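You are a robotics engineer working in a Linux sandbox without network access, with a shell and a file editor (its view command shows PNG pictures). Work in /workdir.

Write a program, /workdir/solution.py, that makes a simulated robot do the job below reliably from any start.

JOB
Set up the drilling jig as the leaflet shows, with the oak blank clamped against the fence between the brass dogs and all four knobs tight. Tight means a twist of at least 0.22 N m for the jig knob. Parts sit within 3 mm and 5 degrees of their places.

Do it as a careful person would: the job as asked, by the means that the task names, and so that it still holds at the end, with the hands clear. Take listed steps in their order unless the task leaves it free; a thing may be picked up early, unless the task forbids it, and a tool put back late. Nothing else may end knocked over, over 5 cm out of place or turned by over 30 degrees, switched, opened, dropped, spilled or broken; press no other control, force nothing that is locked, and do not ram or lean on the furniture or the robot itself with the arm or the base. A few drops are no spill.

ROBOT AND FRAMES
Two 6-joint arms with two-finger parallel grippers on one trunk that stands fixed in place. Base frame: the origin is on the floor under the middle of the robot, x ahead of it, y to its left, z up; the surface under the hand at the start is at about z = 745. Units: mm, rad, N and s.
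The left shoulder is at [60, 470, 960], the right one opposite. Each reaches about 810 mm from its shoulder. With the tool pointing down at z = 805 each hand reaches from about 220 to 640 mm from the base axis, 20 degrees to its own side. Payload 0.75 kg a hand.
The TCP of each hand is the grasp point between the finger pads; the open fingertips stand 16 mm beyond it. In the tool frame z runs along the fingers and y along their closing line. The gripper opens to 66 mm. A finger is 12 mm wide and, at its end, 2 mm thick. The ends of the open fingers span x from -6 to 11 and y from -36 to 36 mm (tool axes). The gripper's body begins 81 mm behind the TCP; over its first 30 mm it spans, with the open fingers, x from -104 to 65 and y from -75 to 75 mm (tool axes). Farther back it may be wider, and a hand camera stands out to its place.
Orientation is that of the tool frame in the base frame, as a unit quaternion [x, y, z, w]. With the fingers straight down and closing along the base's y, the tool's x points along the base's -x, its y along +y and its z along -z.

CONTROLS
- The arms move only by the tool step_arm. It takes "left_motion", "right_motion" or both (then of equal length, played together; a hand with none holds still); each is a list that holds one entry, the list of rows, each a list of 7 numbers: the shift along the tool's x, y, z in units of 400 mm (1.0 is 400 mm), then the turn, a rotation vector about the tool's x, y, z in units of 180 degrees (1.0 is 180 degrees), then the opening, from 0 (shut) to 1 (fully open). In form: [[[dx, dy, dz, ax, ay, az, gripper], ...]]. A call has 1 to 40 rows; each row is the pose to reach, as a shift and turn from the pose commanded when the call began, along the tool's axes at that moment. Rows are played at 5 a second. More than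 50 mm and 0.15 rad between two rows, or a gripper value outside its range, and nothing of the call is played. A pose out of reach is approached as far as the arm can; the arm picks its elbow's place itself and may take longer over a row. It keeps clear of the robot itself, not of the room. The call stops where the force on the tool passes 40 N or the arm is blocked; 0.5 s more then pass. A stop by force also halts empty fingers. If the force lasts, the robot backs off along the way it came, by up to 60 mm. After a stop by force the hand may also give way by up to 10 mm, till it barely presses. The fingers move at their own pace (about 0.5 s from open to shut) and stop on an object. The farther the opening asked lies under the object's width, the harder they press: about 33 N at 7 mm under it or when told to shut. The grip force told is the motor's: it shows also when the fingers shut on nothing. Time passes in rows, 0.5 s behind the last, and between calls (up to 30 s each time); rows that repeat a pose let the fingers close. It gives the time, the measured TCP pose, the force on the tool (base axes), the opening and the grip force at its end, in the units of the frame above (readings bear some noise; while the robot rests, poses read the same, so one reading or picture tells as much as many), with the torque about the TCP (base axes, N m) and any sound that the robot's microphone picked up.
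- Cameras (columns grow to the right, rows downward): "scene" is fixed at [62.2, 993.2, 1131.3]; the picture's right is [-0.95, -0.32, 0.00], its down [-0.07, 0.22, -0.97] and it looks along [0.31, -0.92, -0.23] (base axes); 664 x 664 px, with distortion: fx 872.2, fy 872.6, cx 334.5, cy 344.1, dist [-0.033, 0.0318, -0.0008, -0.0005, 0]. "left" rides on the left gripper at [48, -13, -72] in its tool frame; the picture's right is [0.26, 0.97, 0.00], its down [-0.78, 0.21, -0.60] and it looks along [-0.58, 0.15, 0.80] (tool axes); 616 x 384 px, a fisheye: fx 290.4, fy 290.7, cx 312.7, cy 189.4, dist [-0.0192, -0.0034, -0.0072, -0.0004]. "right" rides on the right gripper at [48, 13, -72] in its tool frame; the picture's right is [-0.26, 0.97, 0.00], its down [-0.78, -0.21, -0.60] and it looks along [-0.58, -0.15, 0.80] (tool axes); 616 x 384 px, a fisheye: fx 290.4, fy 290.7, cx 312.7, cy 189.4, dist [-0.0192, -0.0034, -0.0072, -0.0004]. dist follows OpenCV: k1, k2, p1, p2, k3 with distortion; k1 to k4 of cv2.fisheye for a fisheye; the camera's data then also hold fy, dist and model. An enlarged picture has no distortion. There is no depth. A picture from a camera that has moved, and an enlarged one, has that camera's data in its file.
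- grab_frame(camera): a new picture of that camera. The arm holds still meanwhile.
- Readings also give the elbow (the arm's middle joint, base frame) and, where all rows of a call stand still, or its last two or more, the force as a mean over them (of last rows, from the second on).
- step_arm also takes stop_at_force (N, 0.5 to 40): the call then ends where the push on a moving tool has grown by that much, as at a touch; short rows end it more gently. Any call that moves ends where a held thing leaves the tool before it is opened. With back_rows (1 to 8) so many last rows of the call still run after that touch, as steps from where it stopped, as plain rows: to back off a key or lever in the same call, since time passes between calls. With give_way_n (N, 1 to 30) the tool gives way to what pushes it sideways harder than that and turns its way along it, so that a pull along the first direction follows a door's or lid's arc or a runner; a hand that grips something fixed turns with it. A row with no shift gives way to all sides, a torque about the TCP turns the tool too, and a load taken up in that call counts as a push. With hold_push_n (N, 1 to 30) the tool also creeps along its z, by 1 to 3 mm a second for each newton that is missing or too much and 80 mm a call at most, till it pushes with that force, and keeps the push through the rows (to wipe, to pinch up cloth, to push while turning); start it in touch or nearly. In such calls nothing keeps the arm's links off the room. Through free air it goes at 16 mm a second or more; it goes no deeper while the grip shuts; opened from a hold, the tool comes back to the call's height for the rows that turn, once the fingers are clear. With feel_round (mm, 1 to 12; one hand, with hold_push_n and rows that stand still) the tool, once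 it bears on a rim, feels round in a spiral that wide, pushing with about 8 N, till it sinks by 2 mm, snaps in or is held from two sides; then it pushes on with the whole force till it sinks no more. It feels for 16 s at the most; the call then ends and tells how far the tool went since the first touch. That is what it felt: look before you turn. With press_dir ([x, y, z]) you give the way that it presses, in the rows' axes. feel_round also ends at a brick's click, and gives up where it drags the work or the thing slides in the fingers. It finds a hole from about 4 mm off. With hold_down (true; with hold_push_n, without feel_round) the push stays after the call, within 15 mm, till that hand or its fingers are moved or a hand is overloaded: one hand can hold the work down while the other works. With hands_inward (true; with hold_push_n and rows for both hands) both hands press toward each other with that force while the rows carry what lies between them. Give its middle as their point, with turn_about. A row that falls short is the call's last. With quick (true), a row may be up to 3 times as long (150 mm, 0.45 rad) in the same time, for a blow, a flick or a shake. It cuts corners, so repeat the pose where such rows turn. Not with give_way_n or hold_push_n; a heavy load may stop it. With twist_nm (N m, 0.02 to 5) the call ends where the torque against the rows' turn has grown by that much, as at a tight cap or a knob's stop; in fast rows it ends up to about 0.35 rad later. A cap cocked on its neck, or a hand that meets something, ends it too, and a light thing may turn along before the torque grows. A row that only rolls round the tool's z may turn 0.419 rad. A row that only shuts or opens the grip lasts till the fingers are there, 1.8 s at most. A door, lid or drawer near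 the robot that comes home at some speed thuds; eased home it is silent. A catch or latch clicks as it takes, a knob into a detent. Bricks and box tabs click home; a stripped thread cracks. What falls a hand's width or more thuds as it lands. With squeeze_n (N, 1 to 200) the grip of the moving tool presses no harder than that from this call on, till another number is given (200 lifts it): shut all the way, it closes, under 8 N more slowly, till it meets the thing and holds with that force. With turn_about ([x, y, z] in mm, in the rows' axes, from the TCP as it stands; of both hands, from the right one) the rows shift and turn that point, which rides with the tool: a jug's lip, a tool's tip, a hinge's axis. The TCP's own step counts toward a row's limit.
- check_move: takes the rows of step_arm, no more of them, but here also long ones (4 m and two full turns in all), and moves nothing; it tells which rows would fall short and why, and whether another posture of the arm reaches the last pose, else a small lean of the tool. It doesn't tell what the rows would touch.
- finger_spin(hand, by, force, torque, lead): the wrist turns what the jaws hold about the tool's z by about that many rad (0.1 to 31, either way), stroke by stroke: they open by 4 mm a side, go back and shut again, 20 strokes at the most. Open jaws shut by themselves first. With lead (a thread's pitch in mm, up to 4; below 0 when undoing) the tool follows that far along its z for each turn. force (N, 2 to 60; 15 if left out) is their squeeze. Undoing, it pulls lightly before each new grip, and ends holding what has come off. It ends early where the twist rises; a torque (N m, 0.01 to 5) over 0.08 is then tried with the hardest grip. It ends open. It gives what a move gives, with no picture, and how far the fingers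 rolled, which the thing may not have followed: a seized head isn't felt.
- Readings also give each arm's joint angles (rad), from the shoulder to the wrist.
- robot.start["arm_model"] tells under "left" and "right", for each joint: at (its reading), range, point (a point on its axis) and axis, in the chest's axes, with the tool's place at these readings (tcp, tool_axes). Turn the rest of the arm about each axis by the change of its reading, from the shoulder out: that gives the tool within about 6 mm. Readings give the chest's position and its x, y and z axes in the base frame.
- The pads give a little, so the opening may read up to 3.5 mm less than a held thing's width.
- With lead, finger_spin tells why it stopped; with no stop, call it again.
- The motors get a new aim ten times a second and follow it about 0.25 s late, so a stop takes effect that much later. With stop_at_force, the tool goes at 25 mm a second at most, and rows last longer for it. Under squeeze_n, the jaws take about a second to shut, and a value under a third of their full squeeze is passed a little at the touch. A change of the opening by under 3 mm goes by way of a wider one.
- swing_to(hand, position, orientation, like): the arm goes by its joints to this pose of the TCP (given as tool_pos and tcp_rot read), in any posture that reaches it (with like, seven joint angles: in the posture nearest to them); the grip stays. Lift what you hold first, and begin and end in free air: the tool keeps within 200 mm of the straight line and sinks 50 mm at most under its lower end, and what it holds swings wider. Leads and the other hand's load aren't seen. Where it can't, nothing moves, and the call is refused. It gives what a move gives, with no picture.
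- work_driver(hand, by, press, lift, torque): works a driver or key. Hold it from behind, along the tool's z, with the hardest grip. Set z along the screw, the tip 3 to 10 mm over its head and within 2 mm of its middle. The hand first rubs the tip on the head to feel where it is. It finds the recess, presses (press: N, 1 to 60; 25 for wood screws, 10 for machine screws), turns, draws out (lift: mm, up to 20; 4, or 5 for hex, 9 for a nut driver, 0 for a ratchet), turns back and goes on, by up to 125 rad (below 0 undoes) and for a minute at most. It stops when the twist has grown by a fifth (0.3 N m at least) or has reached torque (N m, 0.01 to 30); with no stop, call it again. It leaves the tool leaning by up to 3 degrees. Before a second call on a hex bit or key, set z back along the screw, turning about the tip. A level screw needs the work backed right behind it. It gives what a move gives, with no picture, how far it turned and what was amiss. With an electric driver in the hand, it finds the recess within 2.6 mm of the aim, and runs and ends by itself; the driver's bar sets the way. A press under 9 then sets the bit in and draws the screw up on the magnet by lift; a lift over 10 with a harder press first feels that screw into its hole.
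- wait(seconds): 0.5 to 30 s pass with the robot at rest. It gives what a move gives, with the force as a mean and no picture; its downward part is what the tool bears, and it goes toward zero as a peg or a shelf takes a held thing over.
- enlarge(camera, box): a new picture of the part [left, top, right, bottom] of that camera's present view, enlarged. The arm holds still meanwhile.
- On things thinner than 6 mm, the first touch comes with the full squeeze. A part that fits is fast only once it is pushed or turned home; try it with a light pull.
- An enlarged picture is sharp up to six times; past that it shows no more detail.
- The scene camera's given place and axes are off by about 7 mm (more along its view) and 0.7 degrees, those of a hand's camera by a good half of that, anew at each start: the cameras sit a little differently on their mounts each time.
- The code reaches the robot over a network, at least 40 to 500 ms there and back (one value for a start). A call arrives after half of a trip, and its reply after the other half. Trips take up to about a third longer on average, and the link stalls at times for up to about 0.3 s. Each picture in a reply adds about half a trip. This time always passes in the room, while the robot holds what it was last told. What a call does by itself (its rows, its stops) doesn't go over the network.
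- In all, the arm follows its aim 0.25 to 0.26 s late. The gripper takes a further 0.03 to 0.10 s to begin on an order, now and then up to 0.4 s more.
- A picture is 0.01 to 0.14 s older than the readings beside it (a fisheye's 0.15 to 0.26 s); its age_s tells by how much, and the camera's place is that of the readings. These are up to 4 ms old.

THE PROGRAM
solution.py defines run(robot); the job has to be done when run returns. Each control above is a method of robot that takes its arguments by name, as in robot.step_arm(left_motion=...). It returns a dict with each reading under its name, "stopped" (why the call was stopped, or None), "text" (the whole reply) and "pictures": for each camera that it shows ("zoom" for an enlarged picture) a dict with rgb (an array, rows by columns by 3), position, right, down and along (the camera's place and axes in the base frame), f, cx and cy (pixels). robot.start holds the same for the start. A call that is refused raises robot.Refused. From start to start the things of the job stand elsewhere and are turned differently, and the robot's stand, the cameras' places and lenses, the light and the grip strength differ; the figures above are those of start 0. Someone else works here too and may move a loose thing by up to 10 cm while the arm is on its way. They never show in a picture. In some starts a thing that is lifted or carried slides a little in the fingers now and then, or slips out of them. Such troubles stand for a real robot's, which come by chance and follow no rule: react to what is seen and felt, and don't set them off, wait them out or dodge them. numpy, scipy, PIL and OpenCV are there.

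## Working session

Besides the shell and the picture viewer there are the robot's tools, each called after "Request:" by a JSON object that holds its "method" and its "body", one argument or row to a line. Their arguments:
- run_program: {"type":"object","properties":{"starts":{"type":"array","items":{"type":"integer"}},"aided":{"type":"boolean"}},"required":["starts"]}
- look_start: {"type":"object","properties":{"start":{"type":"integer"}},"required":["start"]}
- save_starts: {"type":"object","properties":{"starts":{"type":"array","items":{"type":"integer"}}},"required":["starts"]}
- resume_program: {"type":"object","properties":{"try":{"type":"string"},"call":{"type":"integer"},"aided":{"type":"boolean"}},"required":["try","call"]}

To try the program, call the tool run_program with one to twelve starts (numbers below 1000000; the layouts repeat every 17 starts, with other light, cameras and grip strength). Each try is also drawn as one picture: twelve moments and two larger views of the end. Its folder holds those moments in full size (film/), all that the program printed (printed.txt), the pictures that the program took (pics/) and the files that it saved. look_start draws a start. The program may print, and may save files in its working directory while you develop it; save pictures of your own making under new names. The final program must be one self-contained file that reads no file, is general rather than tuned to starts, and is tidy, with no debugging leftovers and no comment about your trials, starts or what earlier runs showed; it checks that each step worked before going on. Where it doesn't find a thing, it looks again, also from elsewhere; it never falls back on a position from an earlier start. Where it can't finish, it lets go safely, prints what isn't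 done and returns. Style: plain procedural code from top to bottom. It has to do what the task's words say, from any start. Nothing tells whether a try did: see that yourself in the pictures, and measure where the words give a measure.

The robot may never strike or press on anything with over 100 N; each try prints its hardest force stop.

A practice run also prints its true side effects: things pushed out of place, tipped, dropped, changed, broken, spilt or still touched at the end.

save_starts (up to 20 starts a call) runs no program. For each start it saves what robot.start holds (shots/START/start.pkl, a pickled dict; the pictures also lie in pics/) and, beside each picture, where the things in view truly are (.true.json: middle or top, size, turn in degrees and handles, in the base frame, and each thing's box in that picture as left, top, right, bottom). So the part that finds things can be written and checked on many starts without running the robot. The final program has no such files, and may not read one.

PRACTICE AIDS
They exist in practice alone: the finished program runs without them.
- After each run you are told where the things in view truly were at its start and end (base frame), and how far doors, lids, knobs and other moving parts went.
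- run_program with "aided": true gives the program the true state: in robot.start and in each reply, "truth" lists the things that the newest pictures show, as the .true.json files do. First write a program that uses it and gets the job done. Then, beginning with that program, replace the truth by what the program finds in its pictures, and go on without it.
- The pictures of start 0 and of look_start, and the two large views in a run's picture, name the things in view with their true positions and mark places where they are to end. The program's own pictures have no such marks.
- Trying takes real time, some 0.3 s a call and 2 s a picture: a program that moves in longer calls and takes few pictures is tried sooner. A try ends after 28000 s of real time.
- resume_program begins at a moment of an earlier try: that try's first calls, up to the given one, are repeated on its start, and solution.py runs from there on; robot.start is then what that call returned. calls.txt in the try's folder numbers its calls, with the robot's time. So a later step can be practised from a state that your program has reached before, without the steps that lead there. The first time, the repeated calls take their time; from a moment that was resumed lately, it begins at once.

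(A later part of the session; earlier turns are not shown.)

View /workdir/v/m0.png

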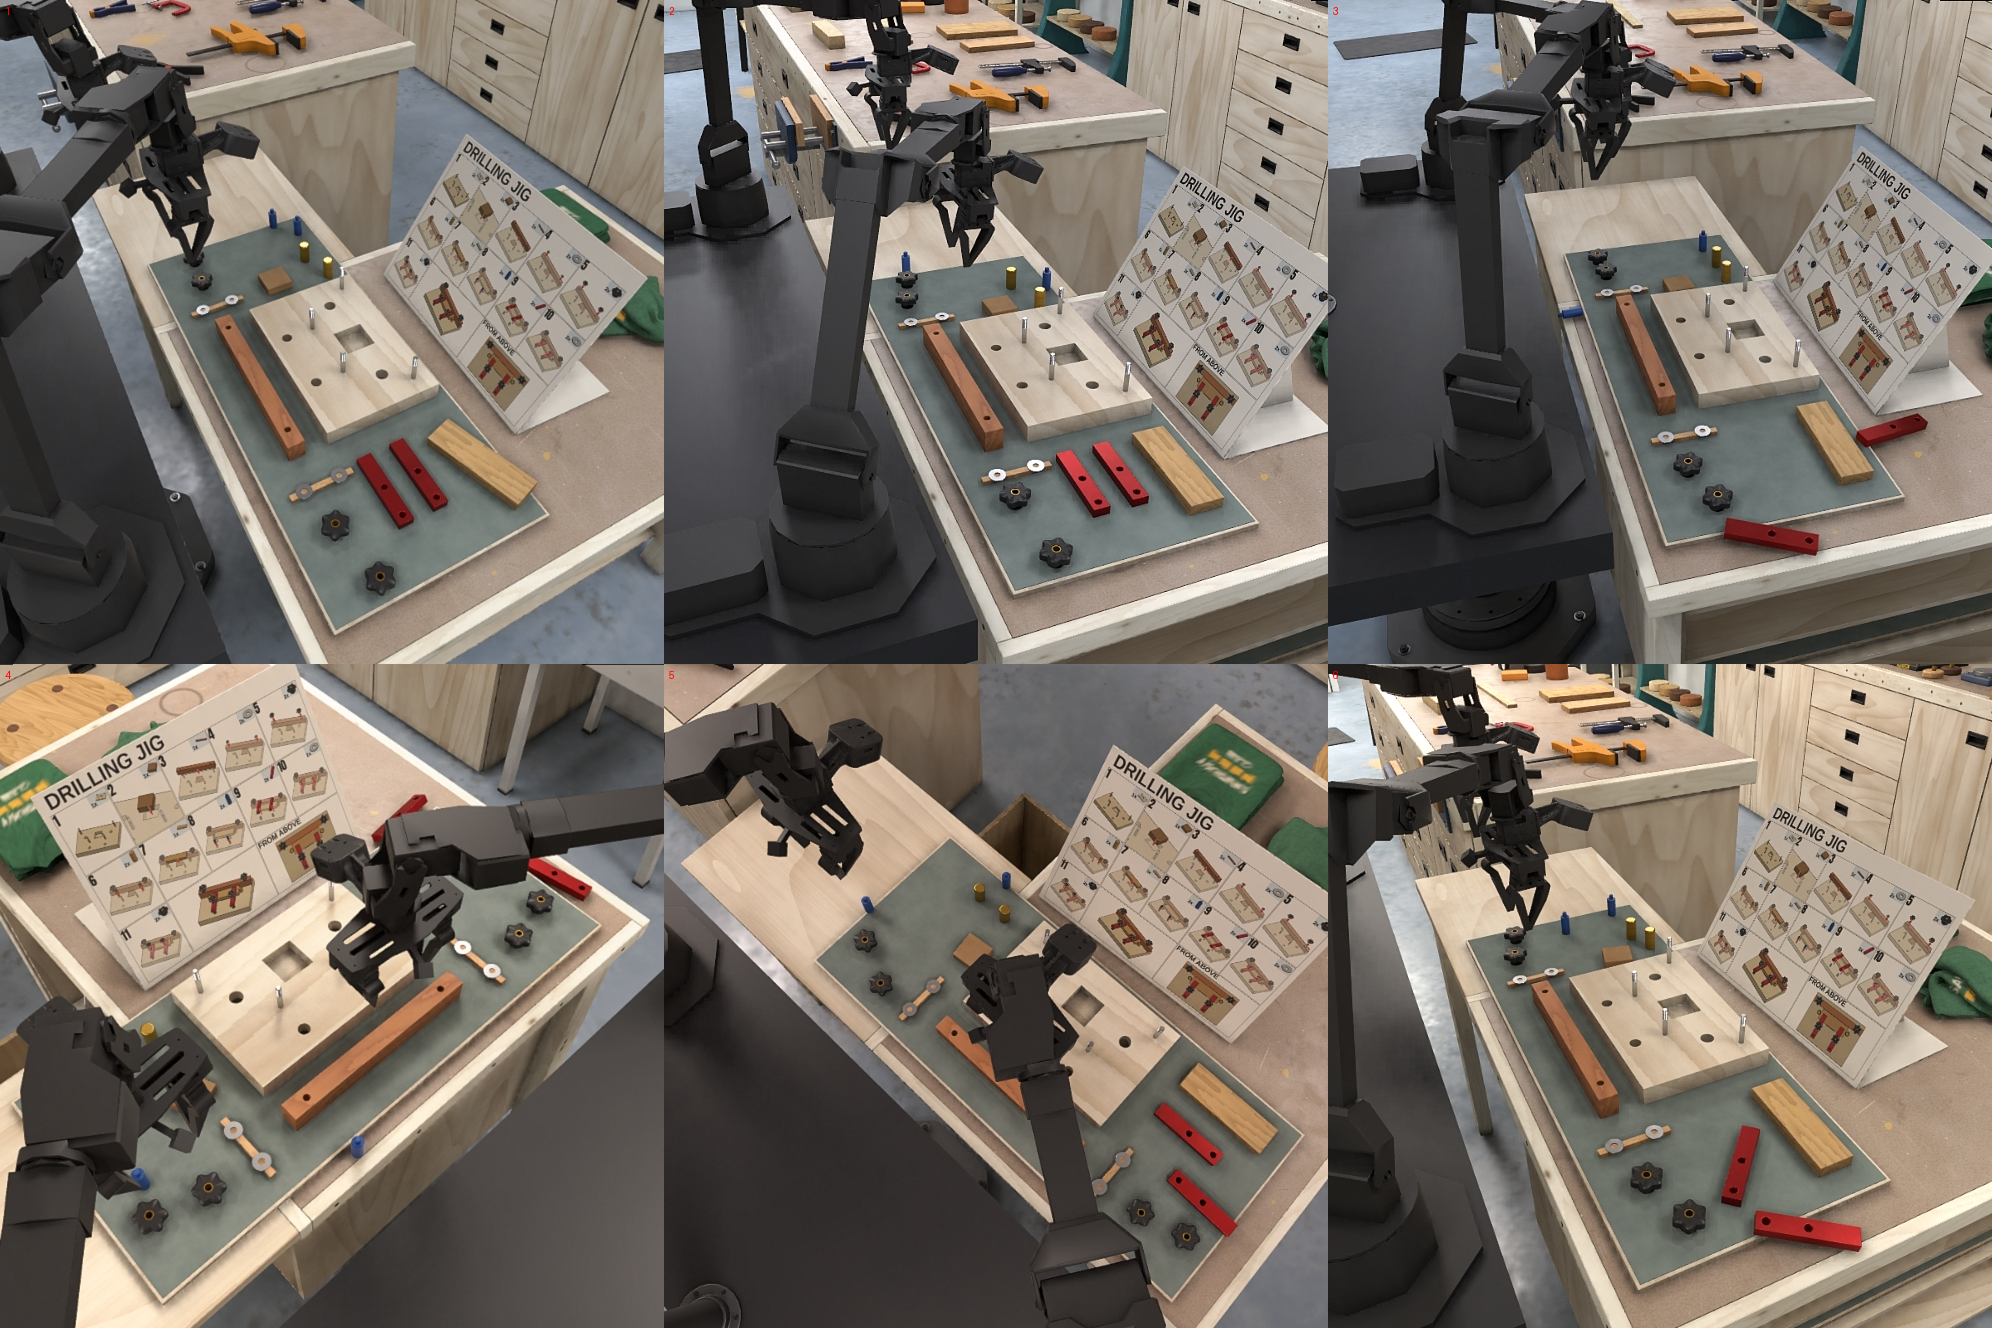

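View /workdir/v/m1.png

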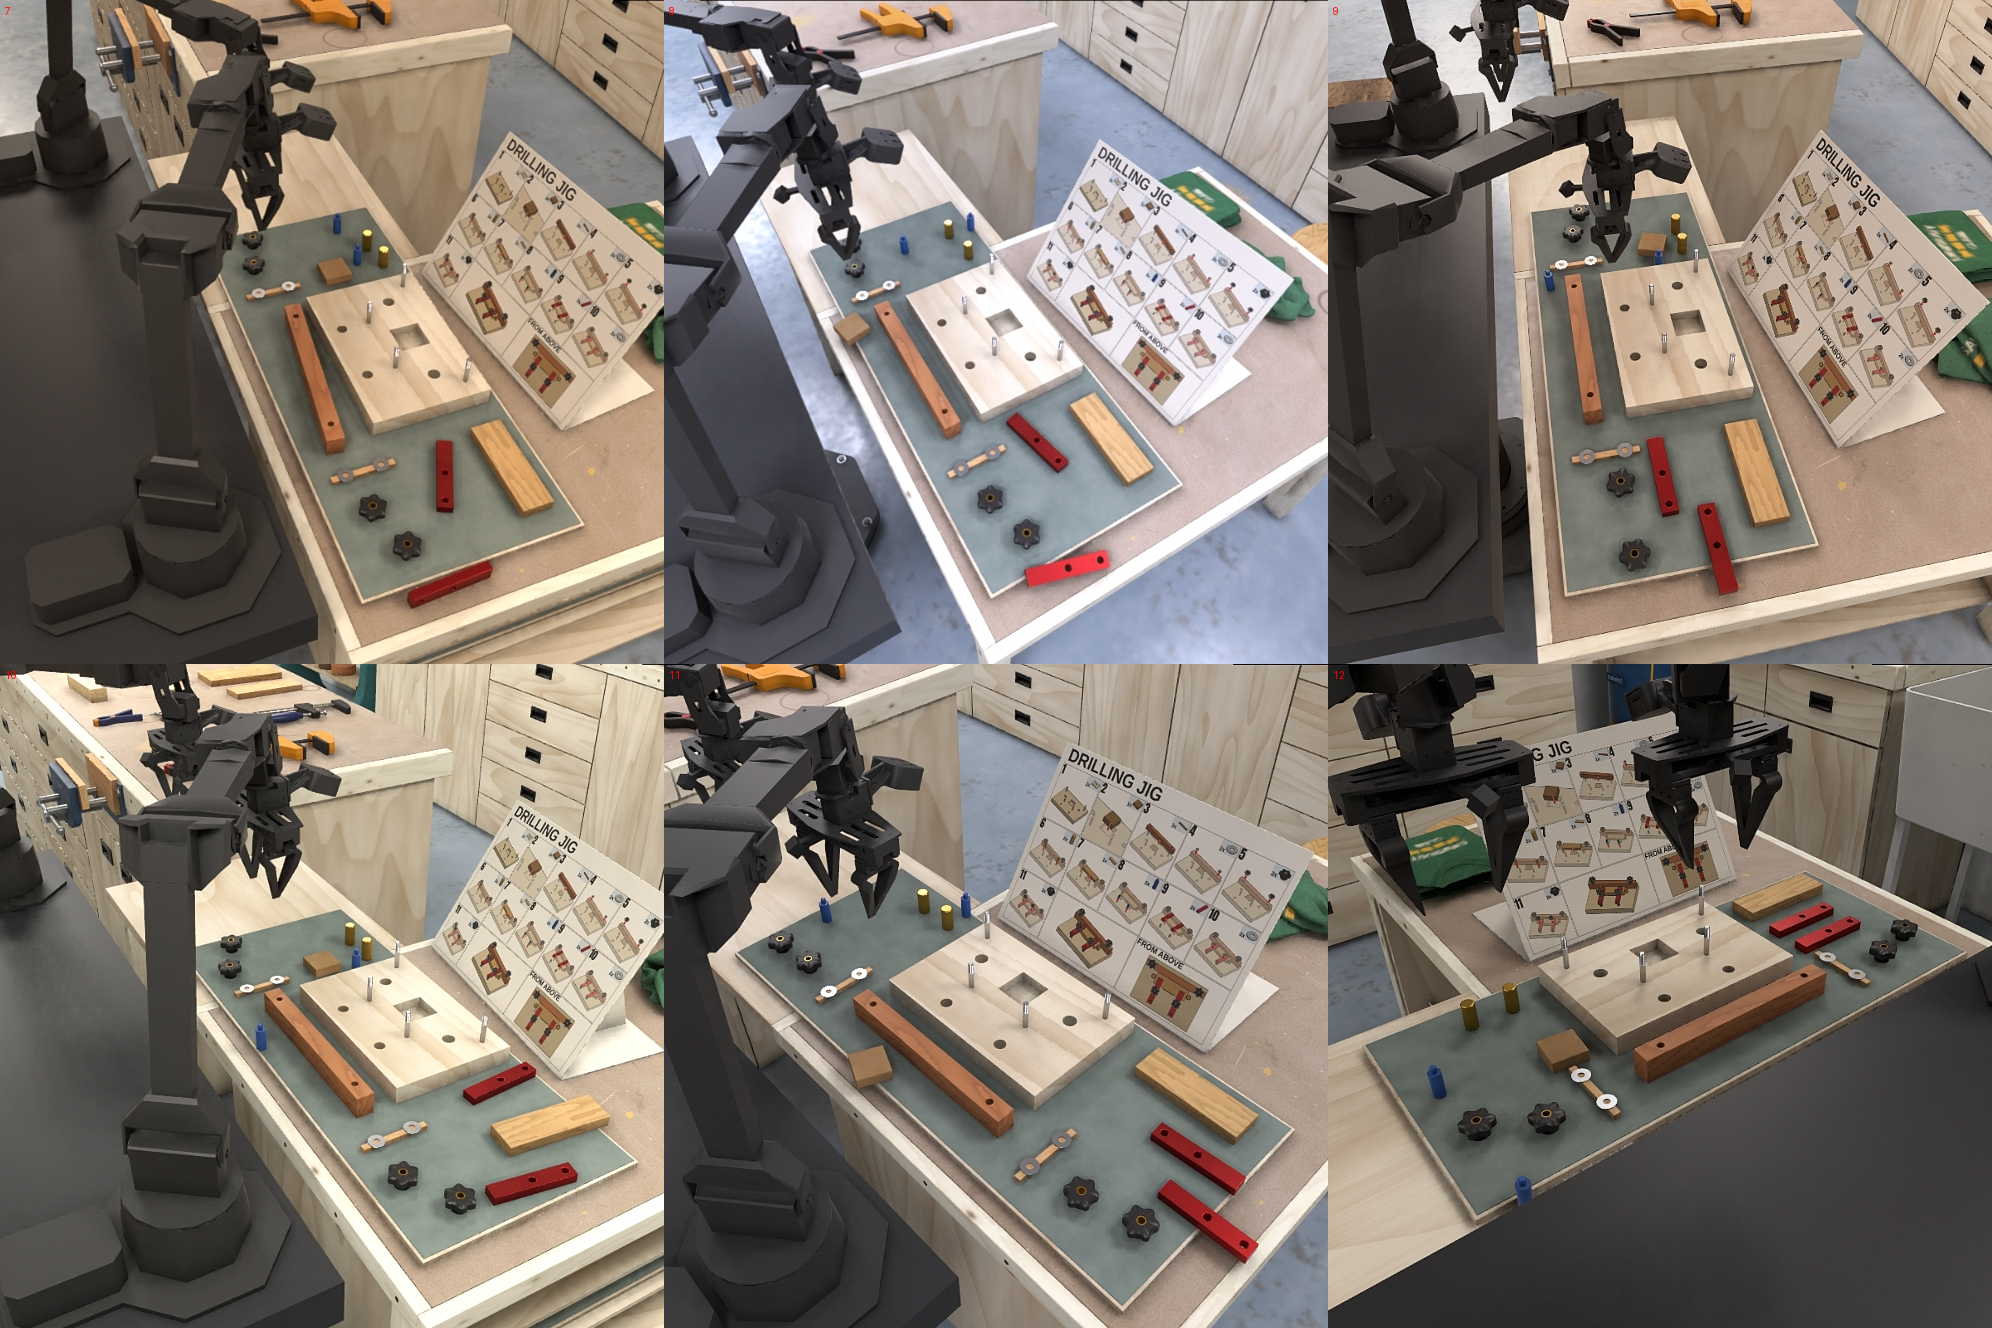

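View /workdir/v/m2.png

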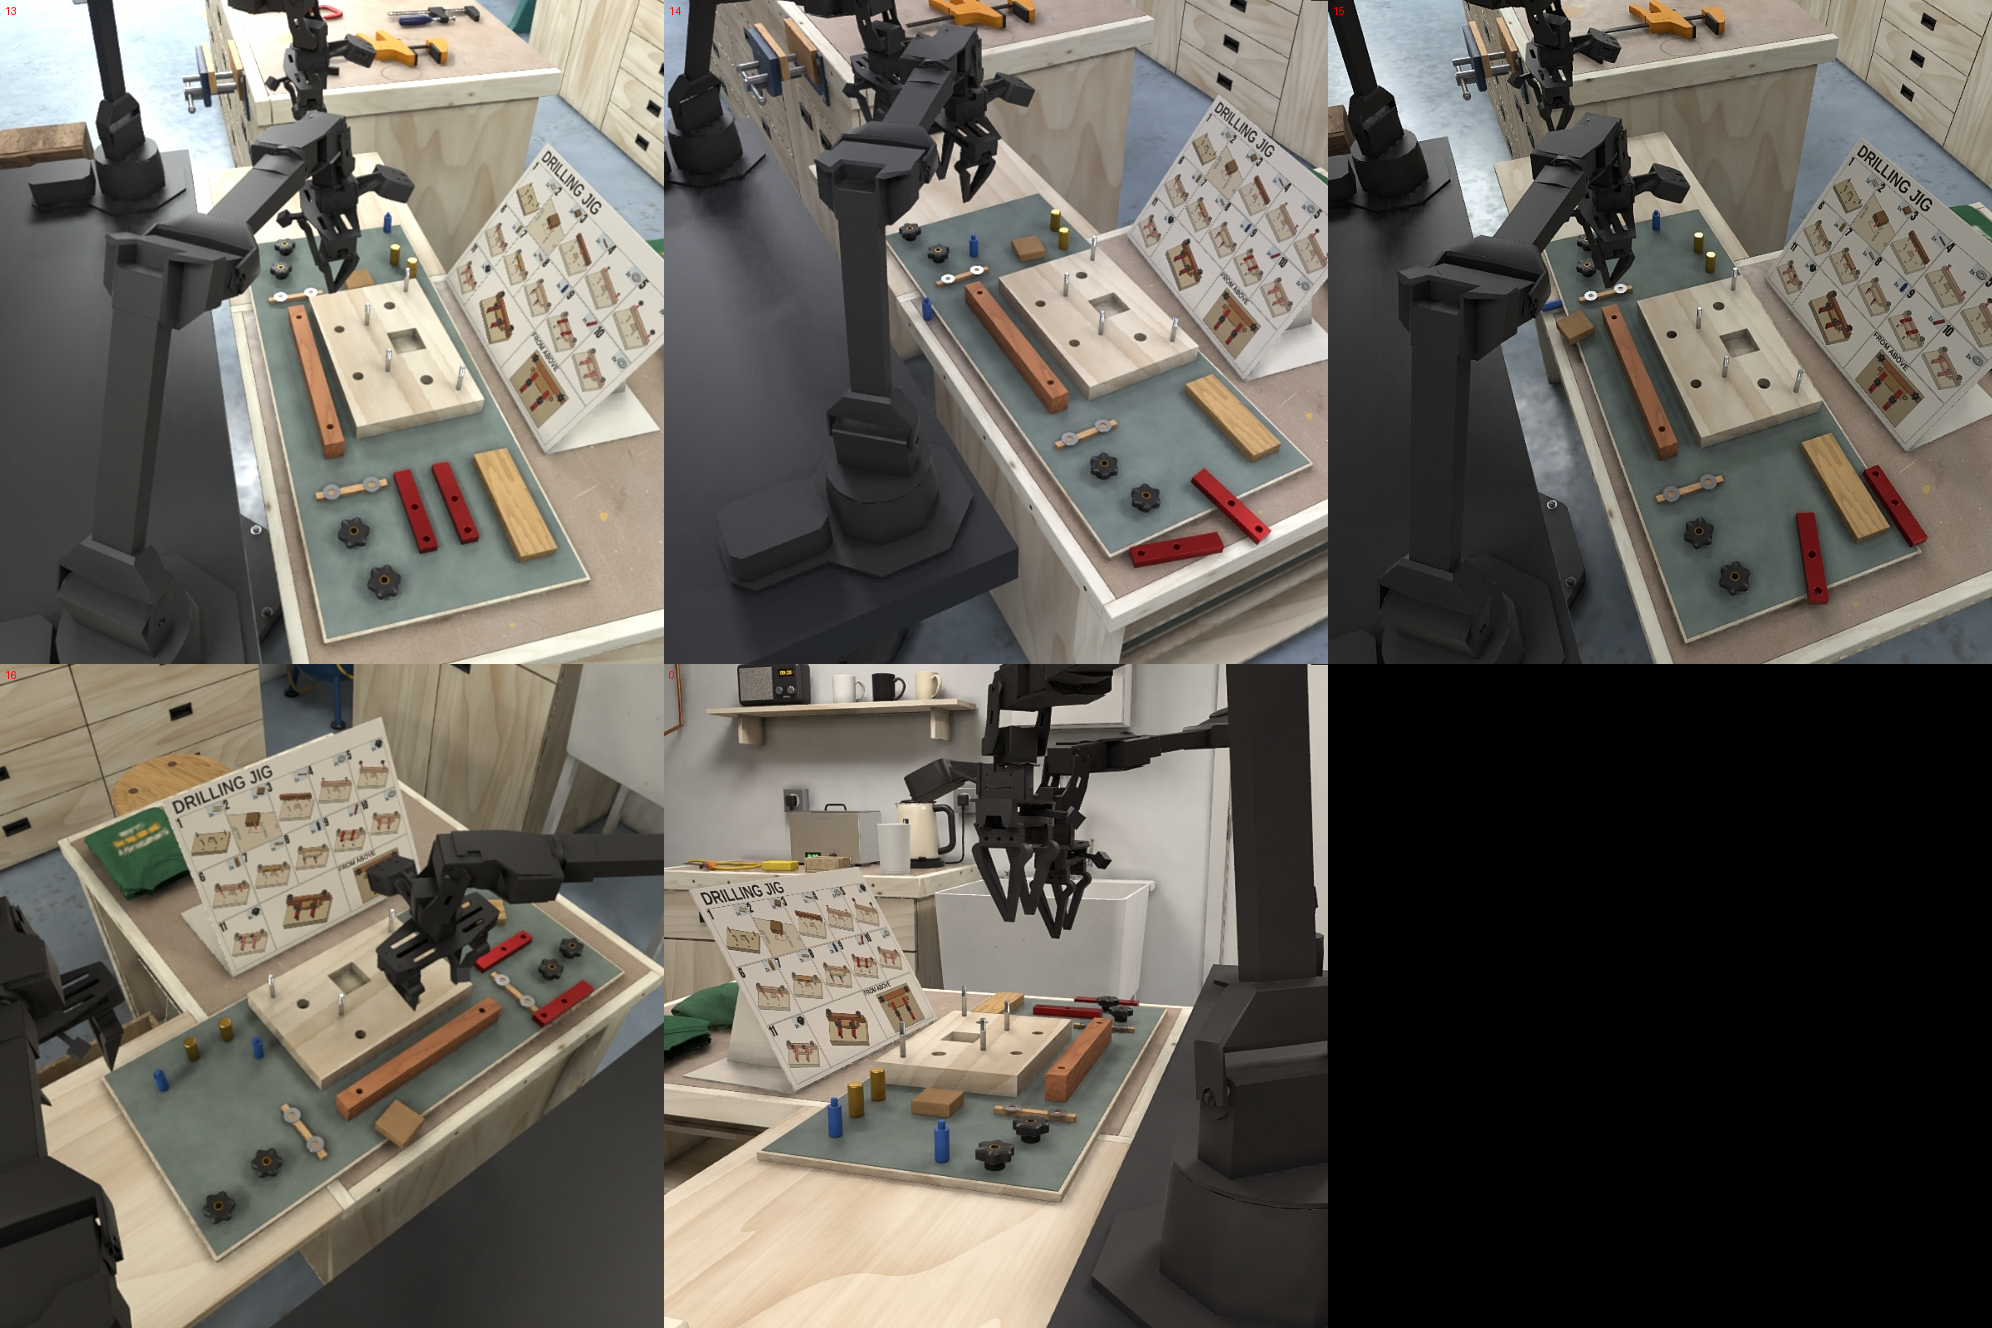

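```bash
cd /workdir; cat > solution.py <<'EOF'
import numpy as np, pickle, time, os
from scipy.spatial.transform import Rotation as Rot
def pose(r,h): return np.array(r[h+'_tool_pos']), Rot.from_quat(r[h+'_tcp_rot'])
def run(robot):
    print(os.getcwd(), os.listdir('.'), os.path.exists('/workdir/shots'), os.cpu_count())
    s = robot.start
    h='right'
    p,R=pose(s,h)
    cp,cR=p.copy(),R
    def go(tp,tR,n,g=1,**kw):
        nonlocal cp,cR
        d=cR.inv().apply(tp-cp); w=(cR.inv()*tR).as_rotvec()
        rows=[[*(d*k/n/400),*(w*k/n/np.pi),g] for k in range(1,n+1)]
        t=time.time()
        r=robot.step_arm(**{h+'_motion':[[list(map(float,x)) for x in rows]]},**kw)
        cp,cR=tp.copy(),tR
        p,R=pose(r,h)
        print('t %.1f real %.2f'%(r['time_s'],time.time()-t),'cmd',np.round(tp,1),'err',np.round(p-tp,1),np.round(np.degrees((R*tR.inv()).as_rotvec()),2),r[h+'_ft_force'],r[h+'_torque'],list(r['pictures'].keys()),r['stopped'])
        return r
    D=Rot.from_quat([0,1,0,0])
    r=go(np.array([380,-200,950.]),D,4)
    print(r['text'])
    t=time.time(); print([ (k,v['rgb'].shape) for k,v in r['pictures'].items()], time.time()-t)
    for d in [(0,0,0),(0,0,-30),(0,0,-30),(0,0,30),(20,0,0),(-20,0,0),(0,20,0),(0,-20,0)]+[(1,0,0)]*8+[(-1,0,0)]*10+[(0,0,1)]*8+[(0,0,-1)]*10+[(0,1,0)]*6+[(0,-1,0)]*8:
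        go(cp+np.array(d),D,1)
    t=time.time(); r=robot.wait(seconds=2); print(r['text'],time.time()-t)
    t=time.time(); r=robot.grab_frame(camera='right'); print(r['text'],time.time()-t)
    t=time.time(); r=robot.enlarge(camera='right',box=[0,0,616,384]); print(r['text'],time.time()-t)
    t=time.time(); r=robot.enlarge(camera='right',box=[116,0,500,384]); print(r['text'],time.time()-t)
    t=time.time(); r=robot.check_move(right_motion=[[[-0.5,0.4,0.2,0,0,0,1]]]); print(r,time.time()-t)
EOF
```

```text
(no output)
```

Request:
{"method": "run_program", "body": {
  "starts": [0]
}}

```text
start 0: the program ran to its end; ended at 60 s after 64 calls; force stops 0; side effects: none; picture: runs/003_start0/film.png
truly, at the start (base frame, mm): drilling jig plate middle [470.0, -170.0, 796.0], turned -90.0 degrees; square insert middle [450.0, 50.0, 765.0], turned -90.0 degrees; cherry fence middle [320.0, -170.0, 774.0], turned -90.0 degrees; oak blank middle [535.0, -450.0, 765.0], turned -90.0 degrees; brass dog middle [535.0, 40.0, 776.0], turned -90.0 degrees; blue heel post middle [388.0, 193.0, 778.0], turned 73.0 degrees; red clamp arm middle [410.0, -458.0, 763.0], turned 90.0 degrees; brass dog middle [535.0, 100.0, 776.0], turned -90.0 degrees; blue heel post middle [528.0, 165.0, 778.0], turned 71.0 degrees; red clamp arm middle [367.0, -590.0, 752.0], turned -90.0 degrees; wide washer middle [358.0, 40.0, 765.0], turned -90.0 degrees; wide washer middle [358.0, -380.0, 765.0], turned -90.0 degrees; wide washer middle [302.0, 40.0, 765.0], turned -90.0 degrees; wide washer middle [302.0, -380.0, 765.0], turned -90.0 degrees; jig knob middle [315.0, 110.0, 767.0], turned -90.0 degrees; jig knob middle [315.0, -450.0, 767.0], turned -90.0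 degrees
truly, at the end (base frame, mm): drilling jig plate middle [470.0, -170.0, 796.0], turned -90.0 degrees; square insert middle [450.0, 50.0, 765.0], turned -90.0 degrees; cherry fence middle [320.0, -170.0, 774.0], turned -90.0 degrees; oak blank middle [535.0, -450.0, 765.0], turned -90.0 degrees; brass dog middle [535.0, 40.0, 776.0], turned -90.0 degrees; blue heel post middle [388.0, 193.0, 778.0], turned 73.0 degrees; red clamp arm middle [410.0, -458.0, 763.0], turned 90.0 degrees; brass dog middle [535.0, 100.0, 776.0], turned -90.0 degrees; blue heel post middle [528.0, 165.0, 778.0], turned 71.0 degrees; red clamp arm middle [367.0, -590.0, 752.0], turned -90.0 degrees; wide washer middle [358.0, 40.0, 765.0], turned -90.0 degrees; wide washer middle [358.0, -380.0, 765.0], turned -90.0 degrees; wide washer middle [302.0, 40.0, 765.0], turned -90.0 degrees; wide washer middle [302.0, -380.0, 765.0], turned -90.0 degrees; jig knob middle [315.0, 110.0, 767.0], turned -90.0 degrees; jig knob middle [315.0, -450.0, 767.0], turned -90.0 degrees
 None
t 48.7 real 0.67 cmd [ 378. -194.  918.] err [-0.2 -3.1  1.8] [ 0.34  0.   -0.34] [-2.5, -3.6, -1.0] [0.06, -0.07, 0.08] [] None
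t 49.7 real 0.72 cmd [ 378. -195.  918.] err [-0.2 -1.9  1.4] [ 0.34  0.   -0.34] [-2.8, -3.2, 0.1] [-0.04, 0.03, 0.04] [] None
t 50.6 real 1.08 cmd [ 378. -196.  918.] err [ 0.5 -0.4  1.3] [ 0.46 -0.11 -0.34] [-0.5, 0.4, 0.4] [-0.05, 0.06, 0.02] [] None
t 51.5 real 1.71 cmd [ 378. -197.  918.] err [0.5 0.6 1.2] [ 0.46 -0.11 -0.34] [0.9, 0.1, 1.3] [-0.01, 0.01, 0.05] [] None
t 52.5 real 1.29 cmd [ 378. -198.  918.] err [0.4 1.6 1.1] [ 0.46 -0.11 -0.34] [1.4, 1.5, 0.7] [-0.03, 0.04, 0.01] [] None
t 53.4 real 1.67 cmd [ 378. -199.  918.] err [-0.6  1.7 -0.2] [ 0.46  0.11 -0.34] [2.9, 1.2, -0.1] [-0.05, 0.0, 0.04] [] None
t 54.4 real 1.00 cmd [ 378. -200.  918.] err [-0.6  2.6 -0.3] [ 0.46  0.11 -0.34] [2.8, 2.3, 0.5] [0.0, -0.01, -0.01] [] None
t 55.3 real 1.32 cmd [ 378. -201.  918.] err [-1.2  2.4 -1.2] [ 0.23  0.23 -0.23] [2.9, 3.2, -0.3] [-0.01, 0.03, -0.03] [] None
t 56.2 real 1.23 cmd [ 378. -202.  918.] err [-1.2  3.2 -1.2] [ 0.23  0.23 -0.23] [2.6, 2.9, 0.3] [0.02, 0.05, -0.05] [] None
time_s: 59.0
left_tool_pos: [316.0, 159.7, 1026.0]
left_tcp_rot: [0.002, 1.0, 0.009, -0.006]
left_ft_force: [0.4, -1.0, -1.0]
left_mean force: [-0.27, 0.12, 0.05]
left_torque: [-0.06, 0.0, 0.03]
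left_gripper_width: 66.0
left_finger_force: 0.1
left_joint angles: [0.881, 0.164, 0.0, 1.477, -0.002, 1.525, 0.878]
left_elbow: [126.3, 388.5, 1247.3]
right_tool_pos: [376.7, -199.1, 916.7]
right_tcp_rot: [0.002, 1.0, 0.002, -0.002]
right_ft_force: [2.5, 3.0, 0.8]
right_mean force: [2.66, 2.77, -0.1]
right_torque: [-0.04, 0.04, -0.04]
right_gripper_width: 66.1
right_finger_force: 0.0
right_joint angles: [0.705, 0.281, 0.0, 1.686, 0.007, 1.176, 0.707]
right_elbow: [167.0, -377.7, 1233.3]
chest position: [0.2, 0.0, 959.9]
chest axes: [[1.0, 0.0, 0.0], [0.0, 1.0, 0.0], [0.0, 0.0, 1.0]] 4.198987722396851
taken 2.204303503036499
0.49 times; it has an f, cx and cy of its own 1.4625918865203857
1.03 times; it has an f, cx and cy of its own 1.505603313446045
{'stopped': None, 'text': 'right hand would fall short: row 1 (row 1: joint 2 at its end (1 is at the shoulder); short by 77.0 mm and 0.0 rad; no clear posture reaches the last pose from here)', 'right hand would fall short': 'row 1 (row 1: joint 2 at its end (1 is at the shoulder); short by 77.0 mm and 0.0 rad; no clear posture reaches the last pose from here)', 'pictures': {}} 0.39995741844177246
```

```bash
cd /workdir; head -82 runs/003_start0/printed.txt | cut -c1-200; ls runs/003_start0/pics; head -5 runs/003_start0/calls.txt | cut -c1-300; cat runs/003_start0/pics/*zoom.json
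```

```text
/workdir/runs/003_start0 ['.link', 'solution.py', 'printed.txt', 'pics'] True 2
t 1.5 real 2.10 cmd [ 380. -200.  950.] err [ 1.   4.2 -3.6] [-0.11  0.46 -0.34] [3.9, 3.8, 0.6] [-0.08, 0.02, -0.02] [] None
time_s: 1.5
left_tool_pos: [315.5, 159.8, 1026.0]
left_tcp_rot: [0.002, 1.0, 0.009, -0.007]
left_ft_force: [-0.9, 1.2, 0.0]
left_torque: [0.0, -0.02, 0.01]
left_gripper_width: 66.0
left_finger_force: 0.1
left_joint angles: [0.881, 0.162, 0.0, 1.478, 0.0, 1.524, 0.878]
left_elbow: [126.3, 388.5, 1247.3]
right_tool_pos: [381.0, -195.8, 946.4]
right_tcp_rot: [0.003, 1.0, -0.001, -0.004]
right_ft_force: [3.9, 3.8, 0.6]
right_torque: [-0.08, 0.02, -0.02]
right_gripper_width: 66.1
right_finger_force: 0.1
right_joint angles: [0.705, 0.267, 0.0, 1.599, 0.003, 1.283, 0.71]
right_elbow: [163.7, -381.7, 1232.6]
right joints allow a turn about the tool's z of: [2.269, -3.665]
chest position: [0.2, 0.0, 959.9]
chest axes: [[1.0, 0.0, 0.0], [0.0, 1.0, 0.0], [0.0, 0.0, 1.0]]
[] 1.430511474609375e-06
t 2.4 real 1.36 cmd [ 380. -200.  950.] err [ 0.5  3.9 -4.4] [-0.11  0.46 -0.34] [3.9, 3.4, -0.5] [-0.07, -0.01, -0.04] [] None
t 3.4 real 2.02 cmd [ 380. -200.  920.] err [0.4 4.1 6.2] [ 0.8  -0.46 -0.34] [-0.5, 0.0, 1.2] [-0.04, 0.03, -0.01] [] None
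t 4.3 real 1.68 cmd [ 380. -200.  890.] err [-0.2  3.5  8.4] [ 0.8  -0.46 -0.34] [-0.4, 0.8, 1.7] [-0.07, 0.0, -0.04] [] None
t 5.2 real 1.48 cmd [ 380. -200.  920.] err [-5.2 -1.9 -7.4] [-0.46  0.92 -0.23] [-0.1, -0.3, -1.7] [-0.04, -0.06, -0.04] [] None
t 6.2 real 2.23 cmd [ 400. -200.  920.] err [-4.8  0.4  2.6] [ 0.46  0.   -0.23] [-3.5, -3.1, -0.6] [-0.01, -0.02, -0.07] [] None
t 7.1 real 1.81 cmd [ 380. -200.  920.] err [ 0.4  0.4 -3.1] [ 0.    0.46 -0.11] [4.8, 3.8, 0.0] [-0.03, 0.05, 0.04] [] None
t 8.1 real 0.77 cmd [ 380. -180.  920.] err [-1.3 -1.8  1.2] [ 0.46  0.   -0.11] [-3.4, -4.2, -1.5] [0.04, -0.04, 0.06] [] None
t 9.0 real 0.75 cmd [ 380. -200.  920.] err [-0.1  4.5 -2.7] [ 0.    0.46 -0.34] [3.7, 3.1, -0.4] [-0.03, 0.04, -0.04] [] None
t 10.0 real 0.78 cmd [ 381. -200.  920.] err [-0.3  3.2 -2.8] [ 0.    0.34 -0.23] [3.1, 2.7, 0.2] [-0.09, 0.03, -0.02] [] None
t 10.9 real 0.70 cmd [ 382. -200.  920.] err [-0.9  2.7 -2.8] [ 0.    0.34 -0.23] [1.9, 0.8, -1.1] [-0.01, 0.01, -0.04] [] None
t 11.8 real 1.63 cmd [ 383. -200.  920.] err [-1.4  1.9 -2.5] [ 0.    0.34 -0.23] [-1.9, -1.0, -1.3] [0.04, -0.03, -0.05] [] None
t 12.8 real 0.72 cmd [ 384. -200.  920.] err [-2.2  1.9 -2.4] [ 0.    0.34 -0.23] [-1.9, -1.2, 0.0] [-0.03, -0.01, -0.07] [] None
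t 13.8 real 0.83 cmd [ 385. -200.  920.] err [-3.1  1.9 -2.3] [ 0.11  0.34 -0.23] [-1.6, -0.5, -2.1] [-0.02, 0.01, -0.06] [] None
t 14.7 real 0.75 cmd [ 386. -200.  920.] err [-3.6  1.3 -2.3] [ 0.11  0.34 -0.23] [-1.1, -0.3, -1.9] [-0.03, 0.0, -0.01] [] None
t 15.7 real 0.62 cmd [ 387. -200.  920.] err [-3.3  0.2 -2.2] [ 0.11  0.34 -0.23] [-2.3, -1.8, -0.4] [-0.03, 0.03, -0.03] [] None
t 16.6 real 0.57 cmd [ 388. -200.  920.] err [-4.1  0.3 -2.1] [ 0.11  0.34 -0.23] [-2.2, -1.5, -0.3] [-0.06, 0.03, -0.05] [] None
t 17.6 real 1.54 cmd [ 387. -200.  920.] err [-3.   0.3 -1.9] [ 0.11  0.34 -0.23] [-0.9, 0.2, -2.2] [-0.01, -0.02, -0.03] [] None
t 18.5 real 0.66 cmd [ 386. -200.  920.] err [-1.9  0.3 -1.8] [ 0.11  0.34 -0.23] [1.0, 2.0, 0.0] [0.02, -0.07, -0.02] [] None
t 19.4 real 0.63 cmd [ 385. -200.  920.] err [-0.6  0.5 -1.7] [ 0.23  0.34 -0.23] [1.4, 0.9, -0.4] [-0.04, 0.02, 0.01] [] None
t 20.4 real 0.69 cmd [ 384. -200.  920.] err [ 0.4  0.5 -1.8] [ 0.23  0.23 -0.23] [3.0, 2.8, 0.1] [-0.03, 0.05, 0.0] [] None
t 21.3 real 0.76 cmd [ 383. -200.  920.] err [ 1.2  0.4 -2. ] [ 0.23  0.23 -0.23] [4.9, 2.8, 0.4] [-0.01, 0.01, 0.03] [] None
t 22.2 real 0.66 cmd [ 382. -200.  920.] err [ 1.6  0.6 -2.1] [ 0.23  0.34 -0.23] [4.9, 3.0, -0.6] [0.01, 0.02, 0.05] [] None
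t 23.2 real 1.90 cmd [ 381. -200.  920.] err [ 1.   0.3 -3.2] [ 0.    0.46 -0.23] [4.7, 2.5, -0.7] [-0.06, 0.05, 0.06] [] None
t 24.2 real 0.50 cmd [ 380. -200.  920.] err [ 1.9  0.3 -3.2] [ 0.    0.46 -0.23] [4.1, 2.6, -1.0] [0.01, -0.03, 0.08] [] None
t 25.1 real 1.36 cmd [ 379. -200.  920.] err [ 1.7 -0.3 -3.9] [ 0.    0.46 -0.23] [4.1, 3.2, -1.7] [-0.04, 0.04, 0.05] [] None
t 26.1 real 1.16 cmd [ 378. -200.  920.] err [ 1.5 -0.3 -4.4] [ 0.    0.46 -0.23] [5.4, 3.2, -0.5] [-0.04, 0.04, 0.07] [] None
t 27.0 real 1.61 cmd [ 378. -200.  921.] err [ 1.5 -0.3 -4.7] [ 0.    0.46 -0.23] [4.5, 2.7, -0.9] [0.07, -0.05, 0.05] [] None
t 27.9 real 0.92 cmd [ 378. -200.  922.] err [ 1.  -0.6 -5.6] [-0.11  0.57 -0.23] [3.2, 2.2, -1.2] [0.01, -0.06, 0.03] [] None
t 28.9 real 2.27 cmd [ 378. -200.  923.] err [ 0.6 -0.7 -5.2] [ 0.    0.46 -0.23] [2.4, 2.6, -1.2] [0.01, -0.04, 0.04] [] None
t 29.8 real 1.52 cmd [ 378. -200.  924.] err [ 0.  -0.9 -5. ] [-0.11  0.57 -0.23] [2.9, 1.4, -1.8] [0.0, -0.02, 0.07] [] None
t 30.8 real 1.22 cmd [ 378. -200.  925.] err [-0.4 -1.3 -5.9] [-0.23  0.69 -0.23] [3.0, 2.0, -2.0] [0.04, -0.06, 0.02] [] None
t 31.7 real 1.92 cmd [ 378. -200.  926.] err [-1.1 -1.9 -6.7] [-0.34  0.8  -0.23] [1.1, 0.3, -3.1] [0.06, -0.04, 0.04] [] None
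t 32.7 real 1.40 cmd [ 378. -200.  927.] err [-1.1 -1.9 -7.5] [-0.34  0.8  -0.23] [1.0, 0.8, -2.4] [0.03, -0.04, -0.01] [] None
t 33.6 real 1.38 cmd [ 378. -200.  928.] err [-1.3 -1.7 -6.2] [-0.23  0.8  -0.23] [0.5, 0.5, -3.2] [-0.01, 0.0, 0.04] [] None
t 34.5 real 1.69 cmd [ 378. -200.  927.] err [-1.3 -1.7 -5. ] [-0.23  0.69 -0.23] [0.2, 0.4, -1.9] [0.0, 0.03, 0.0] [] None
t 35.5 real 0.76 cmd [ 378. -200.  926.] err [-1.1 -1.4 -3.8] [-0.23  0.69 -0.23] [-0.9, 1.2, -1.1] [0.01, 0.06, 0.03] [] None
t 36.5 real 0.64 cmd [ 378. -200.  925.] err [-0.2 -1.  -2.9] [ 0.    0.46 -0.23] [0.6, -0.1, -1.0] [-0.06, 0.02, 0.04] [] None
t 37.4 real 0.65 cmd [ 378. -200.  924.] err [ 0.3 -0.5 -1.8] [ 0.23  0.23 -0.23] [1.2, 0.3, -1.0] [-0.03, 0.06, -0.01] [] None
t 38.3 real 0.73 cmd [ 378. -200.  923.] err [ 0.5 -0.3 -0.5] [ 0.23  0.23 -0.23] [0.7, 0.2, -0.2] [-0.01, 0.04, 0.04] [] None
t 39.3 real 0.82 cmd [ 378. -200.  922.] err [0.9 0.1 0.6] [ 0.34  0.11 -0.23] [1.2, 1.1, 0.1] [-0.02, 0.05, 0.03] [] None
t 40.2 real 1.60 cmd [ 378. -200.  921.] err [1.  0.4 1.4] [ 0.34  0.   -0.23] [0.5, -0.8, 0.7] [-0.06, 0.03, 0.06] [] None
t 41.2 real 0.61 cmd [ 378. -200.  920.] err [1.4 0.8 2.4] [ 0.46 -0.11 -0.23] [0.5, 0.0, 0.9] [-0.07, 0.04, 0.03] [] None
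t 42.1 real 0.62 cmd [ 378. -200.  919.] err [1.4 0.9 3.3] [ 0.46 -0.11 -0.23] [0.9, 0.5, 0.7] [-0.06, 0.03, 0.03] [] None
t 43.0 real 0.67 cmd [ 378. -200.  918.] err [1.9 1.1 4. ] [ 0.57 -0.34 -0.23] [0.1, -0.1, 1.0] [-0.03, 0.07, 0.03] [] None
t 44.0 real 0.73 cmd [ 378. -199.  918.] err [1.5 0.4 3.7] [ 0.57 -0.23 -0.23] [0.7, 0.7, 1.7] [-0.04, 0.06, 0.04] [] None
t 45.0 real 0.78 cmd [ 378. -198.  918.] err [ 1.4 -0.6  3.6] [ 0.57 -0.23 -0.23] [0.8, -0.3, 1.8] [0.0, 0.05, 0.01] [] None
t 45.9 real 1.47 cmd [ 378. -197.  918.] err [ 1.4 -1.3  3.5] [ 0.57 -0.23 -0.23] [-0.2, -0.7, 0.9] [-0.03, 0.02, 0.04] [] None
t 46.8 real 0.70 cmd [ 378. -196.  918.] err [ 0.6 -1.7  3.4] [ 0.57 -0.23 -0.23] [-1.6, -2.2, 1.3] [-0.02, 0.0, 0.06] [] None
t 47.8 real 0.81 cmd [ 378. -195.  918.] err [ 0.2 -2.4  2.7] [ 0.46 -0.11 -0.34] [-2.3, -2.5, 0.0] [0.02, 0.02, 0.06] [] None
t 48.7 real 0.67 cmd [ 378. -194.  918.] err [-0.2 -3.1  1.8] [ 0.34  0.   -0.34] [-2.5, -3.6, -1.0] [0.06, -0.07, 0.08] [] None
t 49.7 real 0.72 cmd [ 378. -195.  918.] err [-0.2 -1.9  1.4] [ 0.34  0.   -0.34] [-2.8, -3.2, 0.1] [-0.04, 0.03, 0.04] [] None
t 50.6 real 1.08 cmd [ 378. -196.  918.] err [ 0.5 -0.4  1.3] [ 0.46 -0.11 -0.34] [-0.5, 0.4, 0.4] [-0.05, 0.06, 0.02] [] None
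t 51.5 real 1.71 cmd [ 378. -197.  918.] err [0.5 0.6 1.2] [ 0.46 -0.11 -0.34] [0.9, 0.1, 1.3] [-0.01, 0.01, 0.05] [] None
t 52.5 real 1.29 cmd [ 378. -198.  918.] err [0.4 1.6 1.1] [ 0.46 -0.11 -0.34] [1.4, 1.5, 0.7] [-0.03, 0.04, 0.01] [] None
t 53.4 real 1.67 cmd [ 378. -199.  918.] err [-0.6  1.7 -0.2] [ 0.46  0.11 -0.34] [2.9, 1.2, -0.1] [-0.05, 0.0, 0.04] [] None
t 54.4 real 1.00 cmd [ 378. -200.  918.] err [-0.6  2.6 -0.3] [ 0.46  0.11 -0.34] [2.8, 2.3, 0.5] [0.0, -0.01, -0.01] [] None
t 55.3 real 1.32 cmd [ 378. -201.  918.] err [-1.2  2.4 -1.2] [ 0.23  0.23 -0.23] [2.9, 3.2, -0.3] [-0.01, 0.03, -0.03] [] None
t 56.2 real 1.23 cmd [ 378. -202.  918.] err [-1.2  3.2 -1.2] [ 0.23  0.23 -0.23] [2.6, 2.9, 0.3] [0.02, 0.05, -0.05] [] None
time_s: 59.0
000_left.json
000_left.png
000_right.json
000_right.png
000_scene.json
000_scene.png
071_right.json
071_right.png
072_zoom.json
072_zoom.png
073_zoom.json
073_zoom.png
1 1.5 s step_arm
2 2.4 s step_arm
3 3.4 s step_arm
4 4.3 s step_arm
5 5.2 s step_arm
{"position": [328.9, -187.2, 990.0], "right": [0.2603, 0.9655, 0.0039], "down": [0.7775, -0.2121, 0.5921], "along": [0.5725, -0.151, -0.8059], "f": 143.6, "cx": 307.8, "cy": 307.8, "age_s": 0.223}{"position": [328.9, -187.2, 990.0], "right": [0.2604, 0.9655, 0.0039], "down": [0.7775, -0.2121, 0.592], "along": [0.5725, -0.1511, -0.8059], "f": 300.4, "cx": 320.0, "cy": 301.1, "age_s": 0.231}
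```

```bash
mkdir -p /workdir/dev; cd /workdir; cat > dev/kin.py <<'EOF'
import numpy as np
from scipy.spatial.transform import Rotation as Rot
J=[0,1,3,4,5,6]
def skew(w): return np.array([[0,-w[2],w[1]],[w[2],0,-w[0]],[-w[1],w[0],0]])
def rot(w):
    a=np.linalg.norm(w)
    if a<1e-12: return np.eye(3)
    K=skew(np.asarray(w)/a); return np.eye(3)+np.sin(a)*K+(1-np.cos(a))*K@K
def logr(R): return Rot.from_matrix(R).as_rotvec()
def mk(R,p):
    T=np.eye(4);T[:3,:3]=R;T[:3,3]=p;return T
def inv(T): return mk(T[:3,:3].T,-T[:3,:3].T@T[:3,3])
def ortho(R):
    u,_,v=np.linalg.svd(R);return u@v
def model(start,h):
    m=start['arm_model'][h]; c=np.array(start['chest position'])
    ax=np.array(m['axis'])[J]; ax/=np.linalg.norm(ax,axis=1)[:,None]
    return dict(q0=np.array(m['at'])[J],ax=ax,pt=np.array(m['point'])[J]+c,T0=mk(ortho(np.array(m['tool_axes']).T),np.array(m['tcp'])+c),rng=np.array(m['range'])[J])
def fk(m,q,jac=False):
    T=np.eye(4);A=[];P=[]
    for a,p,d in zip(m['ax'],m['pt'],q-m['q0']):
        A.append(T[:3,:3]@a);P.append(T[:3,:3]@p+T[:3,3])
        R=rot(a*d);T=T@mk(R,p-R@p)
    T=T@m['T0']
    if not jac: return T
    A=np.array(A);P=np.array(P)
    return T,np.vstack([np.cross(A,T[:3,3]-P).T,A.T]),A,P
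def ik(m,T,q):
    q=q.copy();W=np.array([1,1,1,200,200,200.])
    for i in range(60):
        S,Jc,_,_=fk(m,q,True)
        e=np.r_[T[:3,3]-S[:3,3],logr(T[:3,:3]@S[:3,:3].T)]*W
        if np.abs(e).max()<1e-3: return q
        Jw=Jc*W[:,None]
        d=np.linalg.solve(Jw.T@Jw+np.eye(6)*4,Jw.T@e)
        q=q+d/max(1,np.abs(d).max()/0.3)
    return None
def rpose(r,h): return mk(Rot.from_quat(r[h+'_tcp_rot']).as_matrix(),r[h+'_tool_pos'])
def rq(r,h): return np.array(r[h+'_joint angles'])[J]
DOWN=np.diag([-1.,1,-1])
def tool(p,yaw=0,tilt=0,roll=0):
    "yaw: heading of the look direction; tilt: fingers lean forward along heading"
    return mk(rot([0,0,np.radians(yaw)])@rot([0,-np.radians(tilt),0])@rot([np.radians(roll),0,0])@DOWN,p)
EOF
cat > solution.py <<'EOF'
import sys; sys.path.insert(0,'/workdir/dev')
import numpy as np, pickle, time, os
from kin import *
def run(robot):
    s = robot.start
    print('begin',time.time())
    log=[]
    M={h:model(s,h) for h in ('left','right')}
    cmd={h:rpose(s,h) for h in M}; last=[s]
    pl=[t for t in s['truth'] if 'plate' in t['name']][0]; c=np.array([*pl['centre'][:2],0.])
    def go(h,T,g=1,pic=True):
        q=ik(M[h],T,rq(last[0],h))
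        if q is None or q[2]<0.35 or np.any(q<M[h]['rng'][:,0]+.05) or np.any(q>M[h]['rng'][:,1]-.05):
            print('skip',h,T[:3,3]); return
        D=inv(cmd[h])@T; d=D[:3,3]; w=logr(D[:3,:3])
        n=int(max(np.linalg.norm(d)/40,np.linalg.norm(w)/0.14))+1
        rows=[[*(d*k/n/400),*(w*k/n/np.pi),g] for k in range(1,n+1)]
        rows.append(rows[-1])
        r=robot.step_arm(**{h+'_motion':[[list(map(float,x)) for x in rows]]})
        cmd[h]=T; last[0]=r
        e=dict(h=h,cmd=T,qc=q,r=r)
        if pic: e['pic']=robot.grab_frame(camera=h)['pictures'][h]
        log.append(e)
        print(h,np.round(T[:3,3]),np.round((rq(r,h)-q)*1000),r['stopped'],np.round(fk(M[h],rq(r,h))[:3,3]-rpose(r,h)[:3,3],1))
    rng=np.random.default_rng(1)
    go('left',tool([300,350,1000],0,0),pic=False)
    for h in ('right','left'):
        n=0
        sh=np.array([60,470 if h=='left' else -470])
        while n<(22 if h=='right' else 10):
            p=c+[rng.uniform(-170,20),rng.uniform(-170,170),rng.uniform(880,960)]
            hd=np.degrees(np.arctan2(*(p[:2]-sh)[::-1]))
            to=np.degrees(np.arctan2(*(c[:2]+[30,0]-p[:2])[::-1]))
            T=tool(p,np.clip(to,-70,70)+rng.uniform(-15,15),rng.uniform(-15,20),rng.uniform(-25,25))
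            q=ik(M[h],T,rq(last[0],h))
            if q is None or q[2]<0.4 or abs(q[3])>1.2: continue
            go(h,T); n+=1
        if h=='right':
            go(h,tool([330,-420,1000],0,0),pic=False)
    pickle.dump((s,log),open('log.pkl','wb'))
    print('end',time.time())
EOF
```

```text
(no output)
```

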